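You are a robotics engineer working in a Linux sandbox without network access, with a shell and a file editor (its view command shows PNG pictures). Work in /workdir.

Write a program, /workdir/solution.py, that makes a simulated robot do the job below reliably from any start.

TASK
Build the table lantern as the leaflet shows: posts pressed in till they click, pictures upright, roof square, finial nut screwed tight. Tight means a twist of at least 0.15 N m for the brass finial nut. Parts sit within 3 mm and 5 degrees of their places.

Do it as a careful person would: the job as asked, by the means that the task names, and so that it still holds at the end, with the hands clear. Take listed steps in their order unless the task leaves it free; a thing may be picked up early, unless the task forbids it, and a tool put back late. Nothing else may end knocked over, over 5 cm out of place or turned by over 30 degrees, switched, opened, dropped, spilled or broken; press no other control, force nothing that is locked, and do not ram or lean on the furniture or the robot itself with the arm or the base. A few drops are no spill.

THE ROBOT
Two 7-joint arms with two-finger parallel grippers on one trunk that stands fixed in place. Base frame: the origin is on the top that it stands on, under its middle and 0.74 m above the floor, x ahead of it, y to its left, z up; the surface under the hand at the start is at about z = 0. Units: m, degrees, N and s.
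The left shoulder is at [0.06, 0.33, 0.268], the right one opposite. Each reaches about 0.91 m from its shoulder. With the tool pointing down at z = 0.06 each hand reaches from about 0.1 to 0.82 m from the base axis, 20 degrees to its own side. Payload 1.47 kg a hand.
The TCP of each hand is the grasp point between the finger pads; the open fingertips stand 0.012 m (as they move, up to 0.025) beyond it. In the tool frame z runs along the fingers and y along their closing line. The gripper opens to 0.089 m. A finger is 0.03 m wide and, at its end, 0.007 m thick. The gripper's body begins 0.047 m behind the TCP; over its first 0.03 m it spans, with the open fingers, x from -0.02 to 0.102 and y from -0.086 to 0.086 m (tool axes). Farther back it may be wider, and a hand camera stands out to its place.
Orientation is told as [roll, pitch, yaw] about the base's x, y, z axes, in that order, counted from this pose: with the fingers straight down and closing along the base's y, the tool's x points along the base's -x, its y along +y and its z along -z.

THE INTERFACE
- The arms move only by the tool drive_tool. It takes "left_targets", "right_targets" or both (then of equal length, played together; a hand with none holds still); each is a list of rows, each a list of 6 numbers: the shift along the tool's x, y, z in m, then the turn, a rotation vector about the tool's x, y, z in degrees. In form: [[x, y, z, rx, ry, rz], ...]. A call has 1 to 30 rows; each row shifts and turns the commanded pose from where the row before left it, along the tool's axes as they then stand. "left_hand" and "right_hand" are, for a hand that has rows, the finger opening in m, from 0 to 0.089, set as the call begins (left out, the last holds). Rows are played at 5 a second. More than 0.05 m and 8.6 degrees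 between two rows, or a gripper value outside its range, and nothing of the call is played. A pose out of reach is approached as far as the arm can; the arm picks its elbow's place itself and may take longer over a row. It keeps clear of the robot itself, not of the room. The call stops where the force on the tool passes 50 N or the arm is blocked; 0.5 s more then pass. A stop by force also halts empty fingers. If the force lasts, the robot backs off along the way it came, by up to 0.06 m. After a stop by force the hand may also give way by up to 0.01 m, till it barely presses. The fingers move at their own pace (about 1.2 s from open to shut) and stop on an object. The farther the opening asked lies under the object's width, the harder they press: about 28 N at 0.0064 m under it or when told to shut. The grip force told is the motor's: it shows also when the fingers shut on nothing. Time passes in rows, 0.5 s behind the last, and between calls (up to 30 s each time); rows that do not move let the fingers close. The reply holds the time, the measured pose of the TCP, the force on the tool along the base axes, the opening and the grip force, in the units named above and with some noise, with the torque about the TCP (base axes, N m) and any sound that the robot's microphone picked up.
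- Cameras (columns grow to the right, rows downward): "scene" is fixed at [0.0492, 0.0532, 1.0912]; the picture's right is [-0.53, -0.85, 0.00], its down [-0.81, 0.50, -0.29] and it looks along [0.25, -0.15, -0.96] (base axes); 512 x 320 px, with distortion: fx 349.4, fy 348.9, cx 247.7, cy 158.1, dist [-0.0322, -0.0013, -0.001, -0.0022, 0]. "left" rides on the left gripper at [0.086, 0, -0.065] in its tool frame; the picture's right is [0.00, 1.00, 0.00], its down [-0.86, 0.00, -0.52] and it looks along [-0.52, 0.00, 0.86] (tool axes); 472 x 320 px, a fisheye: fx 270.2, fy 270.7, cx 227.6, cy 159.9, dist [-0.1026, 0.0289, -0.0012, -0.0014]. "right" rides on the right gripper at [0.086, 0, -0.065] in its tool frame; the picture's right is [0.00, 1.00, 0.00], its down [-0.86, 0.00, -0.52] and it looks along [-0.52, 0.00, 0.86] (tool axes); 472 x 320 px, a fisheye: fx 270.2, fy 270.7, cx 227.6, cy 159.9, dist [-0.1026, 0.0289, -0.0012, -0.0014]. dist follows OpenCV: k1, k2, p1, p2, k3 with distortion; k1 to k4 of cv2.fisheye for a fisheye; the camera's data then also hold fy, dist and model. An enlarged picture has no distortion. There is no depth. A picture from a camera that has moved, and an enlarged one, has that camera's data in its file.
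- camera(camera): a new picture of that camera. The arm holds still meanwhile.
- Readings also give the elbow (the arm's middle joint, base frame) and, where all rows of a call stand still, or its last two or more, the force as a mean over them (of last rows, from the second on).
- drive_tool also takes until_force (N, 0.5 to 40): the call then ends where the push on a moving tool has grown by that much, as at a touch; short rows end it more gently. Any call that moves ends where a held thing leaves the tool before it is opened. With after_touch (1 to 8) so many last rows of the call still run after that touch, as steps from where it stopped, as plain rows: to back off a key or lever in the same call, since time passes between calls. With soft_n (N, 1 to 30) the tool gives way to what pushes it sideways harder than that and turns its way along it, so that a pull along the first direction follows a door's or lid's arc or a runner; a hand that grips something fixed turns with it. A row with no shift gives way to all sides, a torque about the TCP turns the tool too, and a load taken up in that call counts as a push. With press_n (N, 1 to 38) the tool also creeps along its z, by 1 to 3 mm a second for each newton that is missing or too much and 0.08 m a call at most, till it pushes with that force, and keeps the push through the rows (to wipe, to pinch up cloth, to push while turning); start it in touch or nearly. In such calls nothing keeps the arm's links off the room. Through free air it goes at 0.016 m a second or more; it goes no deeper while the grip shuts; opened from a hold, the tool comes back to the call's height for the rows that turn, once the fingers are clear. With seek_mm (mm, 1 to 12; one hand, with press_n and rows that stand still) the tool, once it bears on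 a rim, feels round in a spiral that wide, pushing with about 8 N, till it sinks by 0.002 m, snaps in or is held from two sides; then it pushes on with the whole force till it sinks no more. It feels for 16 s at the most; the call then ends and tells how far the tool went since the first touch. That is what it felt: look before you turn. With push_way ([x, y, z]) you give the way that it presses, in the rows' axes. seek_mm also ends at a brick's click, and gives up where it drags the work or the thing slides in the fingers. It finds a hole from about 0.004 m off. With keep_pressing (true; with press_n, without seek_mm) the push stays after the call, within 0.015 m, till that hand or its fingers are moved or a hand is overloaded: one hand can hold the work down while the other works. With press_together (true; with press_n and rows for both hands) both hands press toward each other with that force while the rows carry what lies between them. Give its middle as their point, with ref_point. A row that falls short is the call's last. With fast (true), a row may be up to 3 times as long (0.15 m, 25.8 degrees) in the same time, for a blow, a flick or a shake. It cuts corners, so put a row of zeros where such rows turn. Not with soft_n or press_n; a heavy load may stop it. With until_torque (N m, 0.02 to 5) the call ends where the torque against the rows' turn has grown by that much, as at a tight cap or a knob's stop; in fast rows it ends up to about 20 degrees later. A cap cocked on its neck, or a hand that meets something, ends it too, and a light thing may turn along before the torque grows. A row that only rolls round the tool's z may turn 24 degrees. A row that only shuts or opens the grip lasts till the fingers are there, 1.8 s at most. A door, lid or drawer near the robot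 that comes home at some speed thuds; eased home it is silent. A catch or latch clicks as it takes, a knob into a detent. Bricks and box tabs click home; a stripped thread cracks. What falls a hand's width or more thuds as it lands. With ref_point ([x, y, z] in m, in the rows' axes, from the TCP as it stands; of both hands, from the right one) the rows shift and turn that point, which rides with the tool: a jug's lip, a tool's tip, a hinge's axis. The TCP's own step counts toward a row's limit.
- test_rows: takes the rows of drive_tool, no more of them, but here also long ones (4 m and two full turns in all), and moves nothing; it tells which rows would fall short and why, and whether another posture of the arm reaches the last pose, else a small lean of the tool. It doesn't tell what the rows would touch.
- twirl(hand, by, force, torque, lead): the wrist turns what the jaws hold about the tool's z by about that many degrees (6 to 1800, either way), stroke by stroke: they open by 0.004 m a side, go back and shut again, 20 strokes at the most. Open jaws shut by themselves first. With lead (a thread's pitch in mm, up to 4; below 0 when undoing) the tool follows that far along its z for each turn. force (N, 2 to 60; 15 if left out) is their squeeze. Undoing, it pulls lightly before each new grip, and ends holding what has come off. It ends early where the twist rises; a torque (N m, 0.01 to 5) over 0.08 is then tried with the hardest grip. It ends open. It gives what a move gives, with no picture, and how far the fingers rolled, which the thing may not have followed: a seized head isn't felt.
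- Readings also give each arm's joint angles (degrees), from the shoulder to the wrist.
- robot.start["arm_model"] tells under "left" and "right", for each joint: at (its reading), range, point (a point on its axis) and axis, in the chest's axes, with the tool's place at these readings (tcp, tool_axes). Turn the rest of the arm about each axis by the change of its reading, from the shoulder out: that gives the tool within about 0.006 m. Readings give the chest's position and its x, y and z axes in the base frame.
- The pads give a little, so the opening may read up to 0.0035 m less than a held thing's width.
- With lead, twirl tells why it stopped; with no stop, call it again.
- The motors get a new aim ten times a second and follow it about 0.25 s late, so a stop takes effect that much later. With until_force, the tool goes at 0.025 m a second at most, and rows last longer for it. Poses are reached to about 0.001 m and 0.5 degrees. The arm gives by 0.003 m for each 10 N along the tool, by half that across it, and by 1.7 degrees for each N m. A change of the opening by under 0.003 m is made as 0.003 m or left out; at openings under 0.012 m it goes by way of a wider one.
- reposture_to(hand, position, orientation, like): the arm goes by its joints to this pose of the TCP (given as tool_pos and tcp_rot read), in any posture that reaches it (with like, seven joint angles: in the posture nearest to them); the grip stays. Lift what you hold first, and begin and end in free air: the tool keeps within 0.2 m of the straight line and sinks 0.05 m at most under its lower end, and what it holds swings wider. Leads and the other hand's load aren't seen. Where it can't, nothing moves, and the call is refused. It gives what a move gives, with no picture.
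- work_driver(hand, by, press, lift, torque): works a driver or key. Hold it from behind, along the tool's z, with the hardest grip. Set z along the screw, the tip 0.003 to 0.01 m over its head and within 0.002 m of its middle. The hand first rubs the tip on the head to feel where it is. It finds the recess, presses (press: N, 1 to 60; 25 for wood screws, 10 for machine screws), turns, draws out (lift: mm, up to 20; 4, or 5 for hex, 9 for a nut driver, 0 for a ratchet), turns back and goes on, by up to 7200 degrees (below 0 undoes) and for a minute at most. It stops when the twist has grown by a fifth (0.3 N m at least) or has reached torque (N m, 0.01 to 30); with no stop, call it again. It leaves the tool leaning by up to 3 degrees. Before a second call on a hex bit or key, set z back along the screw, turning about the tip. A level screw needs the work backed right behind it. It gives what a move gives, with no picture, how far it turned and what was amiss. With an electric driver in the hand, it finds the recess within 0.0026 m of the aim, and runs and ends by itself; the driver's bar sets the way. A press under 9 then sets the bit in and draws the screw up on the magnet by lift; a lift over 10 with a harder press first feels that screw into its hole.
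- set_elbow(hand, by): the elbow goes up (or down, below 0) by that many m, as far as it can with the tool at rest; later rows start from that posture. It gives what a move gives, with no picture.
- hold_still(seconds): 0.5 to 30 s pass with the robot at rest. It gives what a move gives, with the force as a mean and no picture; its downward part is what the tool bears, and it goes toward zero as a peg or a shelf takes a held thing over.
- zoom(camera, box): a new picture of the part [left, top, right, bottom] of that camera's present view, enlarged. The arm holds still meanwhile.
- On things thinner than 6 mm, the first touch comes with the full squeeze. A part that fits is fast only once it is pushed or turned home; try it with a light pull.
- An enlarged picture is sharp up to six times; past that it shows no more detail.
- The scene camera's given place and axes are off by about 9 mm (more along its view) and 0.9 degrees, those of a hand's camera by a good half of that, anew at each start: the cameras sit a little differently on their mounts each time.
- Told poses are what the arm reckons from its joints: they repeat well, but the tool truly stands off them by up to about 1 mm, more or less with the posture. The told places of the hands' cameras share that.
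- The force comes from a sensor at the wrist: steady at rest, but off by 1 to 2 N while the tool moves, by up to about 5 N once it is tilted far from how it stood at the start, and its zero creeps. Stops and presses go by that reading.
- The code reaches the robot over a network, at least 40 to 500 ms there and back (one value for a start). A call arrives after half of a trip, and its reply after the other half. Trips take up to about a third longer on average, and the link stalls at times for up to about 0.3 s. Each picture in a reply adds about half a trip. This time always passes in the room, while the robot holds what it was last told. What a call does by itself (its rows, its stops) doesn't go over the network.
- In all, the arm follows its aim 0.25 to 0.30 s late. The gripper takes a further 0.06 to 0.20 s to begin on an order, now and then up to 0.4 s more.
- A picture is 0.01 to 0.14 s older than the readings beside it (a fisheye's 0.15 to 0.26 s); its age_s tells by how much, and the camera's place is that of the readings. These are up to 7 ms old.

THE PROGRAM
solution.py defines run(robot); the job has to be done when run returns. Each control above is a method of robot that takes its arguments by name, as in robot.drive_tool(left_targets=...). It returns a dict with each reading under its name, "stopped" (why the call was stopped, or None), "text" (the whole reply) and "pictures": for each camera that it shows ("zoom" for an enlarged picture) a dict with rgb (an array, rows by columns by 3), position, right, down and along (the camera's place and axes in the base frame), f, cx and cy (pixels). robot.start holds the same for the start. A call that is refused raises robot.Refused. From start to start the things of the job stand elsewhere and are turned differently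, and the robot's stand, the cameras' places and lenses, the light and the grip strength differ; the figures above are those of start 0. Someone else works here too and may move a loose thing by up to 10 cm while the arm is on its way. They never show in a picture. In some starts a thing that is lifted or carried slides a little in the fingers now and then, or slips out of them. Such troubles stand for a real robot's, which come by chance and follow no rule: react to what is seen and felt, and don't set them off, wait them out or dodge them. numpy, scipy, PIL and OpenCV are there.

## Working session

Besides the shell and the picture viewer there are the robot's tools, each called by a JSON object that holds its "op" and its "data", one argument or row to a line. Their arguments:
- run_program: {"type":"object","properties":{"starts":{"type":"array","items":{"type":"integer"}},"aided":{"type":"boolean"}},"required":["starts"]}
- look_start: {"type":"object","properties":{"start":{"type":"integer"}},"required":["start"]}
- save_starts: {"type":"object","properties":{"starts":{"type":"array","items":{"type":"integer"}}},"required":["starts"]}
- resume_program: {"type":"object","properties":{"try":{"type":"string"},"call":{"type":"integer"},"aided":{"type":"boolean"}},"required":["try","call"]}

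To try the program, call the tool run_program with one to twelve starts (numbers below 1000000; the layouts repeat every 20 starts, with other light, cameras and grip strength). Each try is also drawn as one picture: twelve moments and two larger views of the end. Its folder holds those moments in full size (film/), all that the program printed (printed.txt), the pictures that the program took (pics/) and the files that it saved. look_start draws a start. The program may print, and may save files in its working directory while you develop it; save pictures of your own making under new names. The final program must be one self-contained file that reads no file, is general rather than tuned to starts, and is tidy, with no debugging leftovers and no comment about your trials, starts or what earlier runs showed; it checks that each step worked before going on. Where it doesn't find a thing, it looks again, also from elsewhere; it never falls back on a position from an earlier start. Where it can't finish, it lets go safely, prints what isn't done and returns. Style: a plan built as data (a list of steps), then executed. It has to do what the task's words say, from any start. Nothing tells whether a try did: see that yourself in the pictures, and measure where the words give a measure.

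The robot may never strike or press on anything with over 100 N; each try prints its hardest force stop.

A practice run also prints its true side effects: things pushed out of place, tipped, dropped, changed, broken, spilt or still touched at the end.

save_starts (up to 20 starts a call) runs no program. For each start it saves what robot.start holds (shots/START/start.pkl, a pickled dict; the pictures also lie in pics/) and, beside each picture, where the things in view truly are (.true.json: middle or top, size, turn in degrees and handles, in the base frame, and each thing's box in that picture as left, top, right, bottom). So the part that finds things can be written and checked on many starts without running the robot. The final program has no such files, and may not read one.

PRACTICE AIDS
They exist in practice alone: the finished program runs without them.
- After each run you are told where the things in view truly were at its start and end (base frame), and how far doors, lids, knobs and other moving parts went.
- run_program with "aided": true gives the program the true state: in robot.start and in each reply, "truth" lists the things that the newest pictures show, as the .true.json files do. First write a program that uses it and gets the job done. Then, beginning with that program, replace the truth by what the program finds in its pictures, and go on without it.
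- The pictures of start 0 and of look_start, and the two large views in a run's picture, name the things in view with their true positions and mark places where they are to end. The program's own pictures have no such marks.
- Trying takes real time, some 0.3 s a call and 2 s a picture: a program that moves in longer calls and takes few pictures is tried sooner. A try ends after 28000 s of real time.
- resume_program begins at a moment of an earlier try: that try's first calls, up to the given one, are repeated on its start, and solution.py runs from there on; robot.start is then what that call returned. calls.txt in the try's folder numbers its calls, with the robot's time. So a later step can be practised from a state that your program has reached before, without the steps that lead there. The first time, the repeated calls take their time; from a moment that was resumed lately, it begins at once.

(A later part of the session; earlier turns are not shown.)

```bash
cd /workdir && cat dev/src/a_geom.py
```

```text
"""Builds the table lantern of the leaflet: socket, candle, posts, panels, top frame, roof, nut.

Parts are found in the hand cameras by colour and measured by fitting their edges. Each camera is
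first calibrated on the lantern's base. Lengths are in metres, angles in radians unless named.
"""
import contextlib
import functools
import itertools
from collections import Counter, namedtuple

import cv2
import numpy as np
from scipy.spatial import ConvexHull
from scipy.spatial.transform import Rotation

DEG = np.pi / 180
QUARTER = np.pi / 2
MM = 0.001


class Trouble(Exception):
    """A step went wrong in a way that a fresh attempt may mend."""


class Lost(Trouble):
    """A thing is not where it was thought to be."""


# ---------------------------------------------------------------- poses (4 x 4 matrices)

def pose_of(position=(0, 0, 0), turn=(0, 0, 0)):
    pose = np.eye(4)
    pose[:3, :3] = Rotation.from_rotvec(np.array(turn, float)).as_matrix()
    pose[:3, 3] = position
    return pose


def flat(x=0.0, y=0.0, z=0.0, yaw=0.0):
    return pose_of((x, y, z), (0, 0, yaw))


def inverse(pose):
    return np.linalg.inv(pose)


def carry(pose, points):
    return np.asarray(points, float) @ pose[:3, :3].T + pose[:3, 3]


def shifted(pose, shift):
    return pose_of(shift) @ pose


def raised(pose, height):
    return shifted(pose, (0, 0, height))


def turn_of(pose):
    return Rotation.from_matrix(pose[:3, :3]).as_rotvec()


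def yaw_of(pose):
    return np.arctan2(pose[1, 0] - pose[0, 1], pose[0, 0] + pose[1, 1])


def lean_of(pose):
    return np.arccos(np.clip(pose[2, 2], -1, 1))


def upright(pose):
    return flat(*pose[:3, 3], yaw_of(pose))


def wrap(angle, period=2 * np.pi):
    return (angle + period / 2) % period - period / 2


def apart(a, b):
    """Distance between two poses, seen from above."""
    return np.hypot(*(a[:2, 3] - b[:2, 3]))


DOWN = np.diag([-1.0, 1, -1, 1])        # the tool with its fingers down, closing along y
CORNERS = [(1, 1), (-1, 1), (-1, -1), (1, -1)]


# ---------------------------------------------------------------- shapes of the parts

Item = namedtuple("Item", "shape pose")


def line(a, b, count, trim=0.1):
    """Samples of a straight edge: rows of point and direction."""
    a, b = np.array(a, float), np.array(b, float)
    steps = np.linspace(trim, 1 - trim, count)[:, None]
    return np.hstack([a + (b - a) * steps, np.tile((b - a) / np.linalg.norm(b - a), (count, 1))])


def outline(half_x, half_y, z, count, at=(0, 0), trim=0.1):
    ends = [(at[0] + i * half_x, at[1] + j * half_y, z) for i, j in CORNERS]
    return np.vstack([line(ends[k - 1], ends[k], count, trim) for k in range(4)])


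def ring(radius, z, count, at=(0, 0)):
    a = np.arange(count) * 2 * np.pi / count
    return np.column_stack([at[0] + radius * np.cos(a), at[1] + radius * np.sin(a), np.full(count, z),
                            -np.sin(a), np.cos(a), np.zeros(count)])


def block(half_x, half_y, low, high, at=(0, 0)):
    return np.array([(at[0] + i * half_x, at[1] + j * half_y, z) for i, j in CORNERS for z in (low, high)])


def drum(*levels, at=(0, 0)):
    """Corner points of a round body, from pairs of radius and height."""
    return np.vstack([ring(radius, z, 20, at)[:, :3] for radius, z in levels])


def skin_of(solid, spacing=6 * MM):
    """Points spread over the surface of a convex solid."""
    points = []
    for corners in solid[ConvexHull(solid).simplices]:
        count = int(np.ceil(np.linalg.norm(corners - np.roll(corners, 1, axis=0), axis=1).max() / spacing))
        shares = np.array([(i, j, count - i - j) for i in range(count + 1) for j in range(count + 1 - i)])
        points.append(shares @ corners / count)
    points = np.vstack(points)
    return points[np.unique((points / spacing * 2).round(), axis=0, return_index=True)[1]]


def wall_outline(wall, eye):
    """Edge samples where a smooth round wall turns away from the eye: along its bands and round its bends."""
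    radii, heights = wall.T
    level = radii[:-1] + np.diff(radii) * (eye[2] - heights[:-1]) / np.diff(heights)
    distance, bearing = np.hypot(*eye[:2]), np.arctan2(eye[1], eye[0])
    for k, ((r0, z0), (r1, z1)) in enumerate(zip(wall, wall[1:])):
        if distance > abs(level[k]) + 0.15 * abs(eye[2] - z1):
            for a in bearing + np.arccos(level[k] / distance) * np.array([-1, 1]):
                x, y = np.cos(a), np.sin(a)
                yield line((r0 * x, r0 * y, z0), (r1 * x, r1 * y, z1), 8 if z1 - z0 > 0.012 else 4)
        if k:
            bend = ring(r0, z0, int(r0 / 0.00035))
            toward = bend[:, :2] @ eye[:2] / r0
            yield bend[(toward > level[k - 1]) != (toward > level[k])]


def spots(xs, ys, zs):
    return np.array(list(itertools.product(xs, ys, zs)), float)


class Shape:
    """A rigid thing, given in mm: its sharp edges, its convex solids and its round walls.

    A wall is a list of pairs of radius and height. `probes` tell the thing by colour: each is a colour,
    points, and a weight that is negative where the colour should be absent.
    """

    def __init__(self, edges, solids, walls=(), probes=()):
        self.probes = [(colour, points[:, :3] * MM, weight) for colour, points, weight in probes]
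        self.colour = probes[0][0] if probes else None
        self.edges = np.vstack(edges) * [MM, MM, MM, 1, 1, 1] if edges else np.zeros((0, 6))
        self.walls = [np.array(wall) * MM for wall in walls]
        self.solids = [solid * MM for solid in solids]
        self.faces = [np.unique(ConvexHull(solid).equations.round(7), axis=0) for solid in self.solids]
        self.points = np.vstack(self.solids)
        self.top = self.points[:, 2].max()
        self.radius = np.hypot(*self.points[:, :2].T).max()

    def skin(self):
        return np.vstack([skin_of(solid) for solid in self.solids])

    def samples(self, eye):
        """The edges, with the outlines of the round walls as they show from the eye."""
        return np.vstack([self.edges, *(row for wall in self.walls for row in wall_outline(wall, eye))])

    def hides(self, points, eye):
        """Which of the points lie behind this shape, seen from the eye; all in its own frame."""
        hidden = np.zeros(len(points), bool)
        for faces in self.faces:
            start = points @ faces[:, :3].T + faces[:, 3] + 0.25 * MM
            slope = (eye - points) @ faces[:, :3].T
            cross = -start / np.where(np.abs(slope) < 1e-12, 1e-12, slope)
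            enters = np.where(slope < 0, cross, 0).max(axis=1)
            leaves = np.where(slope >= 0, cross, 1).min(axis=1)
            hidden |= np.maximum(enters, 0) < np.minimum(leaves, 1)
        return hidden


class Group:
    """Several shapes fixed to one another, used like one.

    Only edges within the `levels` count, and only the colours of the `marks`, if any are given.
    """

    def __init__(self, items, levels=(-1, 1), marks=()):
        self.items, self.levels = list(items), levels
        marks = marks or self.items
        self.probes = [(colour, carry(pose, points), weight / len(marks))
                       for shape, pose in marks for colour, points, weight in shape.probes]
        self.points = np.vstack([carry(pose, shape.points) for shape, pose in self.items])
        self.top = self.points[:, 2].max()
        self.radius = np.hypot(*self.points[:, :2].T).max()

    @property
    def skin(self):
        return np.vstack([carry(pose, shape.skin) for shape, pose in self.items])

    def samples(self, eye):
        rows = [(shape.samples(carry(inverse(pose), eye)), pose) for shape, pose in self.items]
        edges = np.vstack([np.hstack([carry(pose, e[:, :3]), e[:, 3:] @ pose[:3, :3].T]) for e, pose in rows])
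        return edges[(edges[:, 2] >= self.levels[0]) & (edges[:, 2] <= self.levels[1])]

    def hides(self, points, eye):
        return np.any([shape.hides(carry(inverse(pose), points), carry(inverse(pose), eye))
                       for shape, pose in self.items], axis=0)


def post_edges():
    edges = [ring(2.2, 167, 10), ring(4, 163, 12), outline(6, 6, 0, 4)]
    for i, j in CORNERS:
        edges.append(outline(3.2, 3.2, 153.7, 3, at=(5.8 * i, 5.8 * j), trim=0.25))
        edges.append(line((8.8 * i, 8.8 * j, 14), (8.8 * i, 8.8 * j, 154), 14, 0.03))
        edges.append(line((6 * i, 6 * j, 0), (6 * i, 6 * j, 14), 3))
        edges.append(line((3 * i, 9 * j, 14), (9 * i, 9 * j, 14), 2, 0.3))
        edges.append(line((9 * i, 3 * j, 14), (9 * i, 9 * j, 14), 2, 0.3))
    return edges


HOLES = [(50 * i, 50 * j) for i, j in CORNERS]
BASE = Shape([outline(68, 68, 30, 16, trim=0.05), ring(24, 30, 32)]
             + [outline(6.3, 6.3, 30, 4, hole, 0.25) for hole in HOLES],
             [block(68, 68, 12, 30), block(75, 75, 0, 12)],
             probes=[("red", np.vstack([outline(61, 61, 30, 5), ring(35, 30, 12)]), 1),
                     ("red", outline(84, 84, 30, 5), -0.6), ("red", ring(12, 20, 6), -0.4)])
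SOCKET = Shape([ring(23, 34, 40), ring(20, 34, 40), ring(23, 1.5, 40)],
               [drum((23, 1.5), (23, 34), (22, 0))], walls=[[(23, 2), (23, 34)]],
               probes=[("brass", np.vstack([ring(18, 30, 10), ring(8, 20, 3)]), 1), ("brass", ring(36, 20, 10), -1)])
CANDLE = Shape([ring(17.2, 61, 40), ring(18.5, 1.5, 40)],
               [drum((17.5, 0), (18.5, 1.5), (18.5, 58), (17.2, 61)), drum((2, 61), (4, 68), (0.5, 80))],
               walls=[[(18.5, 2), (18.5, 58)], [(2.5, 62), (4, 68), (0.8, 79)]],
               probes=[("white", np.vstack([ring(12, 60, 8), ring(8, 30, 4)]), 1), ("white", ring(34, 40, 10), -1)])
POST = Shape(post_edges(),
             [block(6, 6, 0, 14), block(5, 5, 14, 154), drum((4, 154), (4, 163), (2.2, 167))]
             + [block(3.2, 3.2, 14, 154, (5.8 * i, 5.8 * j)) for i, j in CORNERS], walls=[[(4, 154), (4, 163)]],
             probes=[("brown", spots([0], [0], range(40, 150, 16)), 1), ("brown", ring(24, 136, 8), -0.5),
                     ("brown", ring(24, 56, 8), -0.5)])
PANEL = Shape([line((-44.5, 1.8 * j, z), (44.5, 1.8 * j, z), 16, 0.03) for j in (-1, 1) for z in (0, 139)]
              + [line((44.5 * i, -1.8, z), (44.5 * i, 1.8, z), 12, 0.3) for i in (-1, 1) for z in (0, 139)]
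              + [line((44.5 * i, 1.8 * j, 0), (44.5 * i, 1.8 * j, 139), 14, 0.03) for i, j in CORNERS],
              [block(44.5, 1.8, 0, 139)],
              probes=[("red", spots([-36, -12, 12, 36], [-3, 3], [136]), 1), ("red", spots([-42, 42], [0], [88, 112]), 0.5),
                      ("red", spots([-24, 0, 24], [-22, 22], [136]), -1), ("red", spots([-58, 58], [0], [112, 136]), -0.4)])
FRAME = Shape([outline(64, 64, 16, 16, trim=0.05), outline(64, 64, 0, 8), ring(2.7, 72, 12)]
              + [outline(14, 36, 16, 8, (26 * i, 0)) for i in (-1, 1)]
              + [ring(4.8, 16, 12, hole) for hole in HOLES],
              [block(12, 64, 0, 16, (x, 0)) for x in (-52, 0, 52)]
              + [block(64, 14, 0, 16, (0, y)) for y in (-50, 50)] + [drum((3, 16), (3, 72))], walls=[[(3, 16), (3, 71)]],
              probes=[("red", outline(56, 56, 16, 5), 1), ("red", outline(76, 76, 16, 5), -0.6),
                      ("red", spots([-26, 26], [-20, 0, 20], [8]), -0.4)])
ROOF = Shape([outline(75, 75, 4, 20, trim=0.03), ring(4, 44, 16), ring(15, 44, 16)],
             [np.vstack([block(75, 75, 0, 4), block(18, 18, 27, 28)]), drum((15, 28), (15, 44))],
             probes=[("black", np.vstack([outline(68, 68, 8, 5), ring(40, 20, 8)]), 1), ("black", outline(86, 86, 0, 5), -1)])
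NUT = Shape([ring(12.8, 0, 36), ring(3, 0, 12)],
            [drum((12.8, 0), (12.8, 17), (9, 24), (2, 30))], walls=[[(12.8, 0), (12.8, 17), (9, 24), (2, 30)]],
            probes=[("brass", ring(6, 14, 6), 1), ("brass", ring(22, 14, 10), -1)])
POST_HOLDER = Shape([outline(100, 30, 22, 16)], [block(100, 30, 0, 22)],
                    probes=[("brown", spots([-125, 125], [0], [56, 136]), -1)])
PANEL_HOLDER = Shape([outline(50, 95, 30, 16)], [block(50, 95, 0, 30)],
                     probes=[("red", spots([-30, 0, 30], [-124, -116, 116, 124], [144]), -2)])
LEAFLET = Shape([line((-97, -210, 0), (-97, 210, 0), 30)],
                [np.vstack([block(97, 210, 0, 2), block(2, 210, 263, 265, (55, 0))])],
                probes=[("white", spots([-97 + 0.57 * z], range(-200, 201, 50), [z]), 1 / 3) for z in (10, 60, 120)]
                + [("white", spots([-112], range(-200, 201, 50), [0]), -0.5), ("white", spots([-80, -60], [-225, 225], [40]), -0.5)])
ROUND = (SOCKET, CANDLE, NUT)

# What is to be found on the table besides the base. Things that stand together form one lot.
LOTS = {
    "leaflet": [Item(LEAFLET, flat())],
    "panels": [Item(PANEL_HOLDER, flat())] + [Item(PANEL, flat(0, y, 0.006)) for y in (-0.072, -0.024, 0.024, 0.072)],
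    "posts": [Item(POST_HOLDER, flat())] + [Item(POST, flat(x, 0, 0.008)) for x in (-0.075, -0.025, 0.025, 0.075)],
    "frame": [Item(FRAME, flat())],
    "roof": [Item(ROOF, flat())],
    "candle": [Item(CANDLE, flat())],
    "socket": [Item(SOCKET, flat())],
    "nut": [Item(NUT, flat())],
}


def fingertip(opening):
    """How far the fingertips stand beyond the TCP."""
    return 0.0255 - 0.0135 * ((opening - 0.012) / 0.077) ** 2


def finger_shape(opening):
    """The fingers in the tool's frame, a little swollen, for telling what they hide."""
    gap, tip = opening / 2 / MM, fingertip(opening) / MM
    solids = []
    for side in (-1, 1):
        solids.append(block(17, 5, tip - 44, tip + 2, (0, side * (gap + 4))))
        solids.append(block(14, 9, tip - 50, tip - 2, (0, side * (gap + 9))))
        solids.append(block(19, 45, -60, tip - 38, (0, side * (gap + 41))))
    return Shape([], solids + [block(37, 60, -120, -44)])


def gripper_boxes(opening):
    """Boxes round the gripper and all the space behind it: from x, to x, half width, and z of the front."""
    half, tip = opening / 2, fingertip(opening)
    return [(-0.016, 0.016, half + 0.009, tip), (-0.016, 0.016, half + 0.019, tip - 0.025),
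            (-0.02, 0.02, half + 0.036, tip - 0.048), (-0.037, 0.037, min(half + 0.05, 0.087), -0.04),
            (0, 0.108, 0.03, -0.047), (-0.057, 0.05, 0.055, -0.08)]


def gripper_corners(opening):
    return np.vstack([spots([back, front], [-side, side], [end]) for back, front, side, end in gripper_boxes(opening)])
```

```bash
cd /workdir && cat dev/src/b_vision.py dev/src/c_find.py
```

```text
# ---------------------------------------------------------------- pictures and edge fitting

Fit = namedtuple("Fit", "pose score count")
X, Y, Z, ROLL, PITCH, YAW = range(6)    # the freedoms of a pose


class View:
    """A picture with its camera, whose `told` pose is corrected by `mount`."""

    def __init__(self, picture, told, mount, in_front=()):
        self.told = told
        self.focal = np.array([picture["f"], picture.get("fy", picture["f"])])
        self.centre = np.array([picture["cx"], picture["cy"]])
        self.fisheye = picture["dist"] if picture.get("model") == "fisheye" else None
        self.rgb = np.asarray(picture["rgb"])
        self.size = np.array(self.rgb.shape[1::-1])
        self.tone = 16 * np.sqrt(self.rgb.astype(np.float32) + 8)
        self.smooth = cv2.GaussianBlur(self.tone, (0, 0), 1.0)
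        self.in_front, self.maps = list(in_front), {}
        self.set_mount(mount)

    def set_mount(self, mount):
        self.pose = self.told @ pose_of(mount[:3], mount[3:])
        self.eye = self.pose[:3, 3]

    def project(self, points):
        local = (points - self.eye) @ self.pose[:3, :3]
        if self.fisheye is None:
            scale = 1 / np.maximum(local[..., 2], 1e-6)
        else:
            radius = np.hypot(local[..., 0], local[..., 1]) + 1e-12
            angle = np.minimum(np.arctan2(radius, local[..., 2]), 1.4)
            scale = angle * np.polyval([*self.fisheye[::-1], 1], angle ** 2) / radius
        return local[..., :2] * scale[..., None] * self.focal + self.centre

    def pixel_size(self, point):
        return np.linalg.norm(point - self.eye) / self.focal[0]

    def shows(self, points, items=()):
        """Which of the points are in the picture and behind none of the items."""
        pixels = self.project(points)
        seen = np.all((pixels > 4) & (pixels < self.size - 5), axis=1)
        for shape, pose in [*items, *self.in_front]:
            back = inverse(pose)
            seen[seen] = ~shape.hides(carry(back, points[seen]), carry(back, self.eye))
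        return seen

    def visible_edges(self, item, others):
        """The item's edge samples that show, in its own frame."""
        edges = item.shape.samples(carry(inverse(item.pose), self.eye))
        return edges[self.shows(carry(item.pose, edges[:, :3]), [item, *others])]

    def project_edges(self, edges, pose):
        """Pixels of the edge samples, and the edges' normals in the picture."""
        pixels = self.project(carry(pose, edges[:, :3]))
        along = self.project(carry(pose, edges[:, :3] + 0.1 * MM * edges[:, 3:])) - pixels
        along /= np.linalg.norm(along, axis=1, keepdims=True) + 1e-12
        return pixels, along[:, ::-1] * [-1, 1]

    def edge_offsets(self, pixels, normals, spread):
        """How far along each normal the likeliest edge lies, and how strong it is."""
        steps = np.arange(-2 * spread - 2, 2 * spread + 2.1, 0.5)
        across = pixels[:, None] + normals[:, None] * steps[None, :, None]
        profile = sum(sample(self.smooth, across + k * (normals[:, ::-1] * [1, -1])[:, None]) for k in (-2, 0, 2))
        slope = np.linalg.norm(profile[:, 2:] - profile[:, :-2], axis=2) / 3
        before, here, after, steps = slope[:, :-2], slope[:, 1:-1], slope[:, 2:], steps[2:-2]
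        merit = ((here >= before) & (here > after)) * here ** 0.7 * np.exp(-0.5 * (steps / spread) ** 2)
        best = np.arange(len(pixels)), merit.argmax(axis=1)
        bend = np.minimum(before[best] - 2 * here[best] + after[best], -1e-6)
        offset = steps[best[1]] + np.clip(0.25 * (before[best] - after[best]) / bend, -0.5, 0.5)
        return offset, here[best] * (merit[best] > 0)

    def edge_maps(self, blur):
        """Edge strength across each of eight directions."""
        if blur in self.maps:
            return self.maps[blur]
        image = cv2.GaussianBlur(self.tone, (0, 0), max(1.0, blur / 2))
        dx, dy = (cv2.Sobel(image, cv2.CV_32F, *order) / 8 for order in ((1, 0), (0, 1)))
        maps = []
        for a in np.arange(8) * np.pi / 8:
            across = np.linalg.norm(dx * np.cos(a) + dy * np.sin(a), axis=2)
            along = np.linalg.norm(dy * np.cos(a) - dx * np.sin(a), axis=2)
            strength = np.maximum(across - 0.5 * along, 0)
            maps.append(cv2.GaussianBlur(255 * strength / (strength + 5), (0, 0), blur / 2))
        return self.maps.setdefault(blur, np.round(maps).astype(np.uint8))


def sample(image, pixels):
    pixels = pixels.astype(np.float32)
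    return cv2.remap(image, pixels[..., 0], pixels[..., 1], cv2.INTER_LINEAR, borderMode=cv2.BORDER_REPLICATE)


def nudged(pose, change, frame):
    """The pose shifted along and turned about the axes of a frame."""
    return frame @ pose_of(change[:3], change[3:]) @ inverse(frame) @ pose


def grid_search(views, item, spans, others, frame, budget=3000, finest=0.5 * MM):
    """The pose, within the span of each freedom, at which the item's edges meet most edges.

    Returns it with the mean strength of these edges and the step of the grid.
    """
    offset = inverse(frame) @ item.pose
    levers = [1, 1, 1, *(np.linalg.norm(np.cross(axis, carry(offset, item.shape.points)), axis=1).max() for axis in np.eye(3))]
    travel = np.array([spans[k] * levers[k] for k in spans])
    pixel = min(view.pixel_size(frame[:3, 3]) for view in views)
    step = max(finest, pixel, (np.prod(2 * travel) / budget) ** (1 / len(spans)))
    axes = [np.linspace(-spans[k], spans[k], 2 * int(np.ceil(t / step)) + 1) for k, t in zip(spans, travel)]
    changes = np.zeros((np.prod([len(axis) for axis in axes]), 6))
    changes[:, list(spans)] = list(itertools.product(*axes))
    turns, shifts = frame[:3, :3] @ Rotation.from_rotvec(changes[:, 3:]).as_matrix(), carry(frame, changes[:, :3])
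    total, count = np.zeros(len(changes)), 1
    for view in views:
        edges = view.visible_edges(item, others)
        if len(edges) == 0:
            continue
        normals = view.project_edges(edges, item.pose)[1]
        way = np.round(np.arctan2(normals[:, 1], normals[:, 0]) * 8 / np.pi).astype(int) % 8
        maps = view.edge_maps(max(1, round(0.7 * step / view.pixel_size(frame[:3, 3]))))
        points, count = carry(offset, edges[:, :3]), count + len(edges)
        for first in range(0, len(changes), 50):
            some = slice(first, first + 50)
            pixels = view.project(points @ turns[some].transpose(0, 2, 1) + shifts[some, None])
            pixels = np.clip(pixels + 0.5, 0, view.size - 1).astype(int)
            total[some] += maps[way, pixels[..., 1], pixels[..., 0]].sum(axis=1)
    return nudged(item.pose, changes[total.argmax()], frame), total.max() / count, step


def edge_weights(offsets, strengths, spread):
    return np.clip(strengths / 8 - 0.2, 0, 1) / (1 + (2 * offsets / spread) ** 2) ** 2


def fit(views, item, spans, others=(), frame=None):
    """Fits an item to the pictures. `spans` tells, for each freedom that it has, how far it may be off.

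    The freedoms are those of `frame`, or else the item's own. The score is the share of its visible edges
    that the pictures bear out.
    """
    frame, free = item.pose if frame is None else frame, list(spans)
    pose, _, step = grid_search(views, item, spans, others, frame)
    prior = np.diag([1 / spans[k] ** 2 for k in free])
    moved = np.zeros(len(free))
    for turn, slack in enumerate(np.geomspace(step, 0.3 * MM, 7)):
        if turn % 3 == 0:
            shown = [(view, view.visible_edges(Item(item.shape, pose), others)) for view in views]
            shown = [(view, edges) for view, edges in shown if len(edges)]
        normal, pull, borne = prior.copy(), -prior @ moved, []
        for view, edges in shown:
            spread = max(1.5, slack / view.pixel_size(frame[:3, 3]))
            pixels, normals = view.project_edges(edges, pose)
            offsets, strengths = view.edge_offsets(pixels, normals, spread)
            slopes = np.column_stack([
                ((view.project(carry(nudged(pose, np.eye(6)[k] * 1e-5, frame), edges[:, :3])) - pixels)
                 * normals).sum(axis=1) / 1e-5 for k in free])
            weighted = slopes.T * edge_weights(offsets, strengths, spread)
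            normal, pull = normal + weighted @ slopes, pull + weighted @ offsets
            borne += list((np.abs(offsets) < spread) & (strengths > 2.5))
        change = np.zeros(6)
        change[free] = np.linalg.solve(normal, pull)
        moved += change[free]
        pose = nudged(pose, change, frame)
    return Fit(pose, float(np.mean(borne)) if borne else 0.0, len(borne))


def calibrate(views, sightings):
    """The camera's mount and the base's pose that agree best with all the views of the base.

    `sightings` holds the base's pose as fitted to each view alone. The arm is allowed a small error of
    its own in each view. Returns the mount, the pose and the share of the edges that were borne out.
    """
    yaw = yaw_of(sightings[0])
    start = np.array([0, 0, 0, 0, 0, 0, *sightings[0][:2, 3], yaw, *np.zeros(3 * len(views))])
    prior = np.diag(1 / np.array([4 * MM] * 3 + [0.4 * DEG] * 3 + [1] * 3 + [0.1 * MM] * 3 * len(views)) ** 2)
    x = start.copy()

    def pose_in(k, x):
        views[k].set_mount(x[:6])
        return shifted(flat(x[6], x[7], 0, x[8]), x[9 + 3 * k:12 + 3 * k])

    for turn in range(5):
        normal, pull, borne = prior.copy(), prior @ (start - x), []
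        for k, view in enumerate(views):
            seen = pose_in(k, x) if turn else sightings[k] @ flat(yaw=round((yaw - yaw_of(sightings[k])) / QUARTER) * QUARTER)
            edges = view.visible_edges(Item(BASE, seen), ())
            pixels, normals = view.project_edges(edges, seen)
            offsets, strengths = view.edge_offsets(pixels, normals, 2.0)
            targets = pixels + normals * offsets[:, None]

            def misses(x):
                points = carry(pose_in(k, x), edges[:, :3])
                return ((targets - view.project(points)) * normals).sum(axis=1)

            slopes = np.column_stack([(misses(x - 1e-6 * unit) - misses(x)) / 1e-6 for unit in np.eye(len(x))])
            weighted = slopes.T * edge_weights(offsets, strengths, 2.0)
            normal, pull = normal + weighted @ slopes, pull + weighted @ misses(x)
            borne += list((np.abs(offsets) < 1.5) & (strengths > 2.5))
        x += np.linalg.solve(normal, pull)
    return x[:6], flat(x[6], x[7], 0, x[8]), float(np.mean(borne))


# ---------------------------------------------------------------- finding things on the table

CELL = 4 * MM
GRID = np.stack(np.meshgrid(np.arange(-0.04, 0.84, CELL), np.arange(-0.8, 0.6, CELL), indexing="ij"), axis=2)
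COLOURS = ("red", "brown", "brass", "white", "black")


def ramp(value, low, high):
    return np.clip((value - low) / (high - low), 0, 1)


def colour_maps(view, masked):
    """How much each pixel has of each colour, judged against the table's; the last map tells if it counts."""
    logs = np.log(view.rgb.astype(np.float32) + 6)
    shades = np.dstack([logs[..., 0] - logs[..., 1], logs[..., 1] - logs[..., 2], logs.mean(axis=2)])
    table = spots(np.arange(0.1, 0.55, 0.02), np.arange(-0.66, 0.45, 0.02), [0])
    shades -= np.median(sample(shades, view.project(table[view.shows(table)])[None])[0], axis=0)
    warm, yellow, light = shades.transpose(2, 0, 1)
    glare = ramp(view.rgb[..., 1].astype(np.float32), 225, 245) * ramp(view.rgb[..., 0].astype(np.float32), 245, 252)
    counts = np.ones_like(light)
    for shape, pose in [*view.in_front, *masked]:
        for solid in shape.solids:
            pixels = view.project(carry(pose, skin_of(solid, 0.02)))
            cv2.fillConvexPoly(counts, cv2.convexHull(pixels.astype(np.int32)), 0)
    maps = [ramp(warm - 0.5 * yellow, 0.06, 0.16),
            ramp(-light, 0.4, 0.8) * ramp(warm, 0.06, 0.16),
            np.maximum(ramp(yellow, 0.25, 0.55) * ramp(yellow - warm, 0.15, 0.45), glare),
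            ramp(-yellow, 0.04, 0.1) * ramp(-warm, 0.02, 0.06) * ramp(light, -0.6, -0.3),
            ramp(-light, 0.4, 0.8) * ramp(warm, 0.25, 0.15) * ramp(yellow, 0.4, 0.2), 1]
    return np.array([cv2.GaussianBlur(counts * colour, (0, 0), 0.8) for colour in maps], np.float32)


class Survey:
    """Wide pictures of the table, laid over one another level by level, but for the `masked` items."""

    def __init__(self, views, masked=()):
        self.views, self.maps, self.layers = views, [colour_maps(view, masked) for view in views], {}

    def layer(self, z):
        """The share of the pictures that show each colour at each cell, at about the given height."""
        level = round(z / 0.008)
        if level not in self.layers:
            points = np.dstack([GRID, np.full(GRID.shape[:2], level * 0.008)])
            total = 0
            for view, maps in zip(self.views, self.maps):
                pixels = view.project(points).astype(np.float32)
                total = total + np.array([cv2.remap(image, pixels, None, cv2.INTER_LINEAR) for image in maps])
            self.layers[level] = dict(zip(COLOURS, total[:-1] / np.maximum(total[-1], 1.3)))
        return self.layers[level]

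    def colour_score(self, shape, pose):
        """How well the colours at that pose agree with the shape's."""
        score = 0
        for colour, points, weight in shape.probes:
            for point in carry(pose, points):
                cell = np.clip((point[:2] - GRID[0, 0]) / CELL, 0, np.array(GRID.shape[:2]) - 1).round().astype(int)
                score += self.layer(point[2])[colour][tuple(cell)] * weight / len(points)
        return score

    def candidates(self, shape, yaws, taken):
        """Poses at which the shape's colours show, the best first, clear of the `taken` items."""
        rows, columns = GRID.shape[:2]
        best, turn = np.zeros((2, rows, columns), np.float32)
        for yaw in yaws:
            score = np.zeros_like(best)
            for colour, points, weight in shape.probes:
                for x, y, z in carry(flat(yaw=yaw), points):
                    i, j = round(x / CELL), round(y / CELL)
                    part = self.layer(z)[colour][max(i, 0):rows + min(i, 0), max(j, 0):columns + min(j, 0)]
                    score[max(-i, 0):rows - max(i, 0), max(-j, 0):columns - max(j, 0)] += part * (weight / len(points))
            turn[score > best] = yaw
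            best = np.maximum(best, score)
        for other, pose in taken:
            cells = (carry(pose, other.points)[:, 1::-1] - GRID[0, 0, ::-1]) / CELL
            border = cv2.convexHull(cells.round().astype(np.int32))
            cv2.polylines(cv2.fillConvexPoly(best, border, 0), [border], True, 0, round(0.024 / CELL))
        while best.max() > 0:
            cell = np.unravel_index(best.argmax(), best.shape)
            yield flat(*GRID[cell], 0, turn[cell])
            best[np.linalg.norm(GRID - GRID[cell], axis=2) < 0.03] = 0

    def find(self, lot, taken):
        """Where the items of a lot show best, after a merit that is about 1.5 for a clear find."""
        group = Group([Item(shape, inverse(lot[0].pose) @ pose) for shape, pose in lot])
        spans, yaws = {X: 8 * MM, Y: 8 * MM}, [0.0]
        if lot[0].shape not in ROUND:
            spans[YAW] = 0.014 / group.radius
            yaws = np.arange(0, 2 * np.pi, 1.5 * CELL / group.radius)
        best = 0, lot
        for pose in [*itertools.islice(self.candidates(group, yaws, taken), 3), lot[0].pose]:
            fits = [fit(self.views, Item(group, pose), spans, taken)]
            items = [Item(shape, fits[0].pose @ offset) for shape, offset in group.items]
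            for item in items[1:]:
                play = {Y: 2 * MM, ROLL: 2.5 * DEG} if item.shape is PANEL else {X: 2 * MM, Y: 2 * MM}
                fits.append(fit(self.views, item, play, taken + [other for other in items if other is not item]))
            merits = [self.colour_score(item.shape, found.pose) + found.score for item, found in zip(items, fits)]
            if min(merits[1:] or merits) > best[0]:
                best = min(merits[1:] or merits), [Item(item.shape, found.pose) for item, found in zip(items, fits)]
        return best

    def strays(self, kind, near):
        """Where the colours tell of a part that has fallen near a place, the likeliest first."""
        shape, found = kind.shape, []
        for tilt in {0, 90} & set(kind.tilts):
            group = Group([Item(shape, resting(shape, pose_of(turn=(0, tilt * DEG, 0))))])
            yaws = [0.0] if shape in ROUND and not tilt else np.arange(0, 2 * np.pi, 2 * CELL / group.radius)
            for pose in itertools.islice(self.candidates(group, yaws, []), 4):
                found.append((self.colour_score(group, pose) / (1 + (apart(pose, near) / 0.3) ** 2), pose))
        places = []
        for _, pose in sorted(found, key=lambda entry: -entry[0]):
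            places += [pose] * all(apart(pose, place) > 0.03 for place in places)
        return places


def resting(shape, turn):
    """The pose of a turned shape that rests on the table, with its middle over the origin."""
    pose = turn @ flat(z=-shape.top / 2)
    return raised(pose, -carry(pose, shape.points)[:, 2].min())


def locate(views, kind, place, others):
    """Fits a part that rests at about the given place, tilted any way."""
    shape, fits = kind.shape, []
    slack, size = 0.004 + 0.1 * shape.radius, max(shape.radius, shape.top / 2)
    others = [other for other in others if apart(other.pose, place) < other.shape.radius + 0.15]
    wide = {X: 0.012 + 0.15 * shape.top, Y: 0.012 + 0.15 * shape.top, Z: 0.016}
    narrow = {X: 3 * MM, Y: 3 * MM, Z: 3 * MM, ROLL: slack / size, PITCH: slack / size}
    narrow.update({} if shape in ROUND else {YAW: 0.6 * slack / shape.radius})
    for tilt in np.array(kind.tilts) * DEG:
        ways = np.arange(0, 2 * np.pi, slack / size / max(np.sin(tilt), 1e-3))
        spins = [0] if shape in ROUND or tilt == QUARTER else np.arange(0, kind.period, slack / shape.radius)
        guesses = []
        for way, spin in itertools.product(ways, spins):
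            pose = raised(place @ resting(shape, flat(yaw=way) @ pose_of(turn=(0, tilt, 0)) @ flat(yaw=spin)), 0.013)
            guesses.append(grid_search(views, Item(shape, pose), wide, others, place, finest=slack / 2))
        for pose, _, _ in sorted(guesses, key=lambda guess: -guess[1])[:4]:
            fits.append(fit(views, Item(shape, pose), narrow, others, pose @ flat(z=shape.top / 2)))
        best = max(fits, key=lambda found: (found.score - 0.35) * found.count)
        if best.score > 0.8 and shape not in ROUND:
            break
    return best
```

```bash
cd /workdir && cat dev/src/z_dev.py dev/build.py dev/ed.py dev/m11.py dev/m12.py; ls dev runs | head -100
```

```text
# ================================================================ DEV ONLY
import pickle as _pk, os as _os, time as _time
_fit, _n = fit, [0]
def overlay(view, item, others=(), col=(0, 255, 0), im=None):
    if im is None: im = cv2.resize((255 * (view.rgb / 255.) ** 0.7).astype('uint8'), None, fx=1.5, fy=1.5, interpolation=cv2.INTER_CUBIC)
    e = view.visible_edges(item, others)
    for u in view.project(carry(item.pose, e[:, :3])):
        cv2.circle(im, tuple(int(round((c * 1.5 + .25) * 16)) for c in u), 18, col, -1, cv2.LINE_AA, 4)
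    return im
def shape_name(s):
    if isinstance(s, Group): return '+'.join(dict.fromkeys(shape_name(i.shape)[:4] for i in s.items))
    return next((k for k, v in globals().items() if v is s), '?')
def show(p): return f"[{p[0,3]*1e3:.1f} {p[1,3]*1e3:.1f} {p[2,3]*1e3:.1f} | {np.round(turn_of(flat(yaw=-yaw_of(p))@p)[:2]/DEG,1)} yaw {yaw_of(p)/DEG:.1f}]"
SAVE_FITS = True
def fit(views, item, spans, others=(), frame=None):
    r = _fit(views, item, spans, others, frame); pivot = (0, 0, 0) if frame is None else (inverse(item.pose) @ frame)[:3, 3]
    if SAVE_FITS and getattr(views[0], 'tag', None) is not None:
        tag = views[0].tag; _n[0] += 1
        d = inverse(item.pose) @ r.pose; piv = np.array(pivot, float)
        print(f"    fit {tag} {shape_name(item.shape)} {show(r.pose)} d={np.round((carry(d,piv)-piv)*1e3,1)} {np.round(turn_of(d)/DEG,1)} score {r.score:.2f} n {r.count}")
        _os.makedirs('fits', exist_ok=True)
        name = f'fits/{tag}.jpg'
        if _os.path.exists(name): name = f'fits/{tag}_{_n[0]}.jpg'
        cv2.imwrite(name, overlay(views[0], Item(item.shape, r.pose), others)[..., ::-1])
    return r
_look = Hand.look
def _look2(self, *a, **k):
    v = _look(self, *a, **k); v.tag = self.robot.n; return v
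Hand.look = _look2
class Spy:
    def __init__(s, robot):
        s._r = robot; s.start = robot.start; s.Refused = robot.Refused; s.n = 0; s.truth = {}
        s.f = open('log.pkl', 'wb'); _pk.dump(('start', {}, robot.start), s.f)
    def __getattr__(s, name):
        def call(**k):
            try: r = getattr(s._r, name)(**k)
            except s.Refused as e:
                _pk.dump((name, k, ('refused', str(e))), s.f); s.f.flush(); print('   REFUSED', name, e); raise
            s.n += 1; _pk.dump((name, k, r), s.f); s.f.flush()
            if 'truth' in r: s.last_truth = r['truth']
            if name == 'test_rows' and 'every row' not in r['text']: print(f'  #{s.n} test:', r['text'][:260])
            if name not in ('zoom', 'camera', 'test_rows'):
                h = k.get('hand') or ('left' if 'left_targets' in k else 'right' if 'right_targets' in k else getattr(s, 'h', 'left')); s.h = h
                opts = ' '.join(f'{a}={round(b,4) if isinstance(b,float) else b}' for a, b in k.items() if not a.endswith('targets') and a != 'hand')
                extra = ' / '.join(l for l in r['text'].split('\n') if not l.startswith(('left_', 'right_', 'chest', 'clock', 'left joints', 'right joints', 'head pan')))
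                extra = extra.replace("the force on the tool changed by as much as was asked", "FORCE").replace("; the commanded pose now lies on the row's line, as far along as the tool got", "")
                print(f"  #{s.n} {r['clock']:.0f}s {name[:5]} {h[0]}{len(k.get(h+'_targets',[]))} {opts} p={np.round(np.array(r[h+'_tool_pos'])*1e3,1).tolist()} r={r[h+'_tcp_rot']} F={r[h+'_force']} T={r[h+'_torque']} o={r[h+'_opening']*1e3:.1f} g={r[h+'_gripper_force']} J={[round(j) for j in r[h+'_joint angles']]} {extra}".replace(', ', ','))
            return r
        return call
def _dump(items): return [(shape_name(s), p) for s, p in items]
def _undump(items): return [Item(globals()[s], p) for s, p in items]
def save_job(job, name, **more):
    _os.makedirs('states', exist_ok=True)
    _pk.dump(dict(n=job.robot.n, base=job.base, lots={k: _dump(v) for k, v in job.lots.items()}, missing=job.missing, surveys=job.surveys, surveyed=job.surveyed, built=_dump(job.built), more=more, stray=job.stray, walls=(job.far, job.right),
                  hands=[dict(mount=h.mount, cal=h.calibrated, aim=h.aim, trust=h.readings, camera=h.camera, origin=h.origin, load=h.load and _dump([h.load])) for h in job.hands]), open(f'states/{name}.pkl', 'wb'))
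    print(f'=== state {name} at call {job.robot.n}')
def load_job(robot, run_dir, name):
    st = _pk.load(open(f'/workdir/runs/{run_dir}/states/{name}.pkl', 'rb')); now = robot.start
    first = glob.glob(f'/workdir/runs/*_start{run_dir.split("start")[1]}/log.pkl')
    robot.start = next(r for r in (_pk.load(open(f, 'rb'))[2] for f in sorted(first)) if r['clock'] == 0)
    job = Job(robot); job.base, job.lots, job.built = st['base'], {k: _undump(v) for k, v in st['lots'].items()}, _undump(st['built']); robot.n = st['n']
    job.stray = st.get('stray'); job.far, job.right = st.get('walls', (.75, -.7))
    job.missing, job.surveys, job.surveyed = st['missing'], st['surveys'], st['surveyed']
    for h, d in zip(job.hands, st['hands']):
        h.read(now); h.mount, h.calibrated, h.aim, h.readings, h.camera, h.origin, h.load = d['mount'], d['cal'], d['aim'], d['trust'], d['camera'], d['origin'], d['load'] and _undump(d['load'])[0]
    return job
import glob
def _wrap(cls, name, before=None, after=None, static=False):
    old = getattr(cls, name)
    def new(*a, **k):
        if before: before(*a, **k)
        r = old(*a, **k)
        if after: after(r, *a, **k)
        return r
    setattr(cls, name, staticmethod(new) if static else new)
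_target = [None]
def _step(job, step):
    save_job(job, f's{[s.name for s in PLAN].index(step.name)}'); print('STEP', step.name)
_wrap(Job, 'carry_out', _step)
_wrap(Job, 'recover', lambda job, step, t: save_job(job, f'r{job.robot.n}'))
_wrap(Job, 'insert', lambda h, t, *a: _target.__setitem__(0, t), static=True)
_wrap(Hand, 'sink', None, lambda r, h, *a: h.load and _target[0] is not None and print('    touch', show(inverse(_target[0]) @ h.held().pose)))
_wrap(Job, 'calibrate', None, lambda r, job, h, w: print('CAL', h.name, np.round(h.mount[:3] * 1e3, 2), np.round(h.mount[3:] / DEG, 2), show(job.base)))
_wrap(Job, 'choose', None, lambda r, job, step: print('    chose', r.hand.name, show(r.tool @ DOWN), 'pen', r.penalty, 'polar', np.round(r.hand.polar(r.tool)[[0, 3]] / [1, DEG], 2), 'room', round(1e3 * r.hand.room(r.tool, step.kind.gap, job.obstacles([r.tool], .15, r.item)), 1), 'cost', round(r.cost * 1e3, 1)))
def _quiet(*a):
    global SAVE_FITS; SAVE_FITS = False
def _found(r, S, lot, taken):
    global SAVE_FITS; SAVE_FITS = True
    print('    find', shape_name(lot[-1].shape), len(lot), f'{r[0]:.2f}', show(r[1][0].pose), f'moved {apart(r[1][0].pose, lot[0].pose)*1e3:.0f}')
_wrap(Survey, 'find', _quiet, _found)
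_wrap(Survey, 'strays', None, lambda r, *a: print('    strays', [show(p) for p in r[:3]]))
_locate = locate
def locate(views, kind, place, others):
    global SAVE_FITS; SAVE_FITS = False; t = _time.process_time(); r = _locate(views, kind, place, others); SAVE_FITS = True
    print(f'    locate {views[0].tag} {show(r.pose)} tilt {lean_of(r.pose)/DEG:.0f} score {r.score:.2f} n {r.count} cpu {_time.process_time()-t:.0f}')
    _os.makedirs('fits', exist_ok=True)
    for v in views: cv2.imwrite(f'fits/{v.tag}.jpg', overlay(v, Item(kind.shape, r.pose), others)[..., ::-1])
    return r
_old_load = [None]
_wrap(Job, 'check_load', lambda job, h, k: _old_load.__setitem__(0, h.load.pose), lambda r, job, h, k: print('    in hand moved', np.round((h.load.pose - _old_load[0])[:3, 3] * 1e3, 1), np.round(turn_of(h.load.pose @ inverse(_old_load[0])) / DEG, 1)))
_run = run
def run(robot):
    t = _time.process_time()
    import contextlib
    with open('dev.txt', 'w', buffering=1) as f, contextlib.redirect_stdout(f):
        try: _run(Spy(robot))
        finally:
            print('cpu', round(_time.process_time() - t))
    for l in open('dev.txt'):
        if not l.startswith((' ', 'CAL', 'STEP', '===')): print(l[:200].rstrip())

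import sys,glob
parts=sorted(glob.glob('/workdir/dev/src/[a-y]_*.py'))
src=''.join(open(p).read() for p in parts)
extra=[a for a in sys.argv[1:] if a.endswith('.py')]
for e in extra: src+='\n'+open(e).read()
if 'final' not in sys.argv: src+=open('/workdir/dev/src/z_dev.py').read()
compile(src,'solution.py','exec')
open('/workdir/solution.py','w').write(src)
print('built',len(src.split('\n')),'lines')
def edit(p):
    global s,path
    path='/workdir/'+p; s=open(path).read()
def rep(a,b,n=1):
    global s
    assert s.count(a)==n,(a,s.count(a))
    s=s.replace(a,b)
def between(a,b,new):
    global s
    i=s.index(a); j=s.index(b,i); s=s[:i]+new+s[j:]
def save(): open(path,'w').write(s)

def run(robot):
    import os
    s = os.getcwd().split('start')[-1] if 'start' in os.getcwd() else None
    name, state = open('/workdir/dev/resume.txt').read().split()
    job = load_job(robot, name, state)
    steps = PLAN[len(job.built):]
    try:
        if state.startswith('r'): job.recover(steps[0], Lost('resumed'))
        for step in steps: job.carry_out(step)
        print('The lantern is built.')
    except Trouble as t: print('Stopped', t)
    job.finish()

import random as _random
DROPS = {'candle': 20, 'top frame': 0, 'roof': 0, 'finial nut': 25}
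_travel, _cur, _rnd = Job.travel, [None], []
_co = Job.carry_out
def _co2(self, step): _cur[0] = step; return _co(self, step)
Job.carry_out = _co2
def _travel2(self, hand, goal, opening=None):
    name = _cur[0].name
    if hand.load and name in DROPS:
        if not _rnd: _rnd.append(_random.Random(int(self.base[0, 3] * 1e6)))
        tilt = DROPS.pop(name); self.make_way(hand); path = self.route(hand, goal)
        hand.follow(path[:_rnd[0].randrange(3, max(4, min(len(path) - 2, 18)))]); keep = hand.aim
        if hand.opening > .002:
            if tilt: hand.move(hand.aim @ pose_of(turn=(0, tilt * DEG * _rnd[0].choice([-1, 1]), 0)))
            print('DROP', name, show(hand.held().pose)); hand.grip(_cur[0].kind.gap); hand.rest(1.0); hand.grip(0); hand.move(keep)
        raise Trouble('dropped on purpose')
    return _travel(self, hand, goal, opening)
Job.travel = _travel2
dev:
base.py
build.py
cal0l.npy
cal0r.npy
ed.py
fallen.py
inhand.py
lay.py
m1.py
m10.py
m11.py
m12.py
m2.py
m3.py
m4.py
m5.py
m6.py
m7.py
m8.py
m9.py
mech1.py
mont.py
mounts.pkl
moves.py
off.py
pr.py
resume.txt
slides.py
src
src_v1
src_v2
src_v6
state0.pkl
stats.py
sv.py
t1.py
t10.py
t11.py
t12.py
t13.py
t14.py
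t15.py
t16.py
t17.py
t18.py
t19.py
t2.py
t20.py
t21.py
t22.py
t23.py
t3.py
t4.py
t5.py
t6.py
t7.py
t8.py
t9.py
truth.py
vis0.py

runs:
002_start1
003_start0
004_start0
005_start0
006_start0
007_start0
008_start0
009_start0
010_start0
011_start0
012_start0
013_start0
014_start1
014_start2
014_start3
014_start4
015_start10
015_start11
015_start12
015_start13
015_start14
015_start15
015_start16
015_start5
015_start6
015_start7
015_start8
015_start9
016_start0
016_start17
016_start18
016_start19
017_start8
018_start19
019_start1
019_start14
019_start17
```

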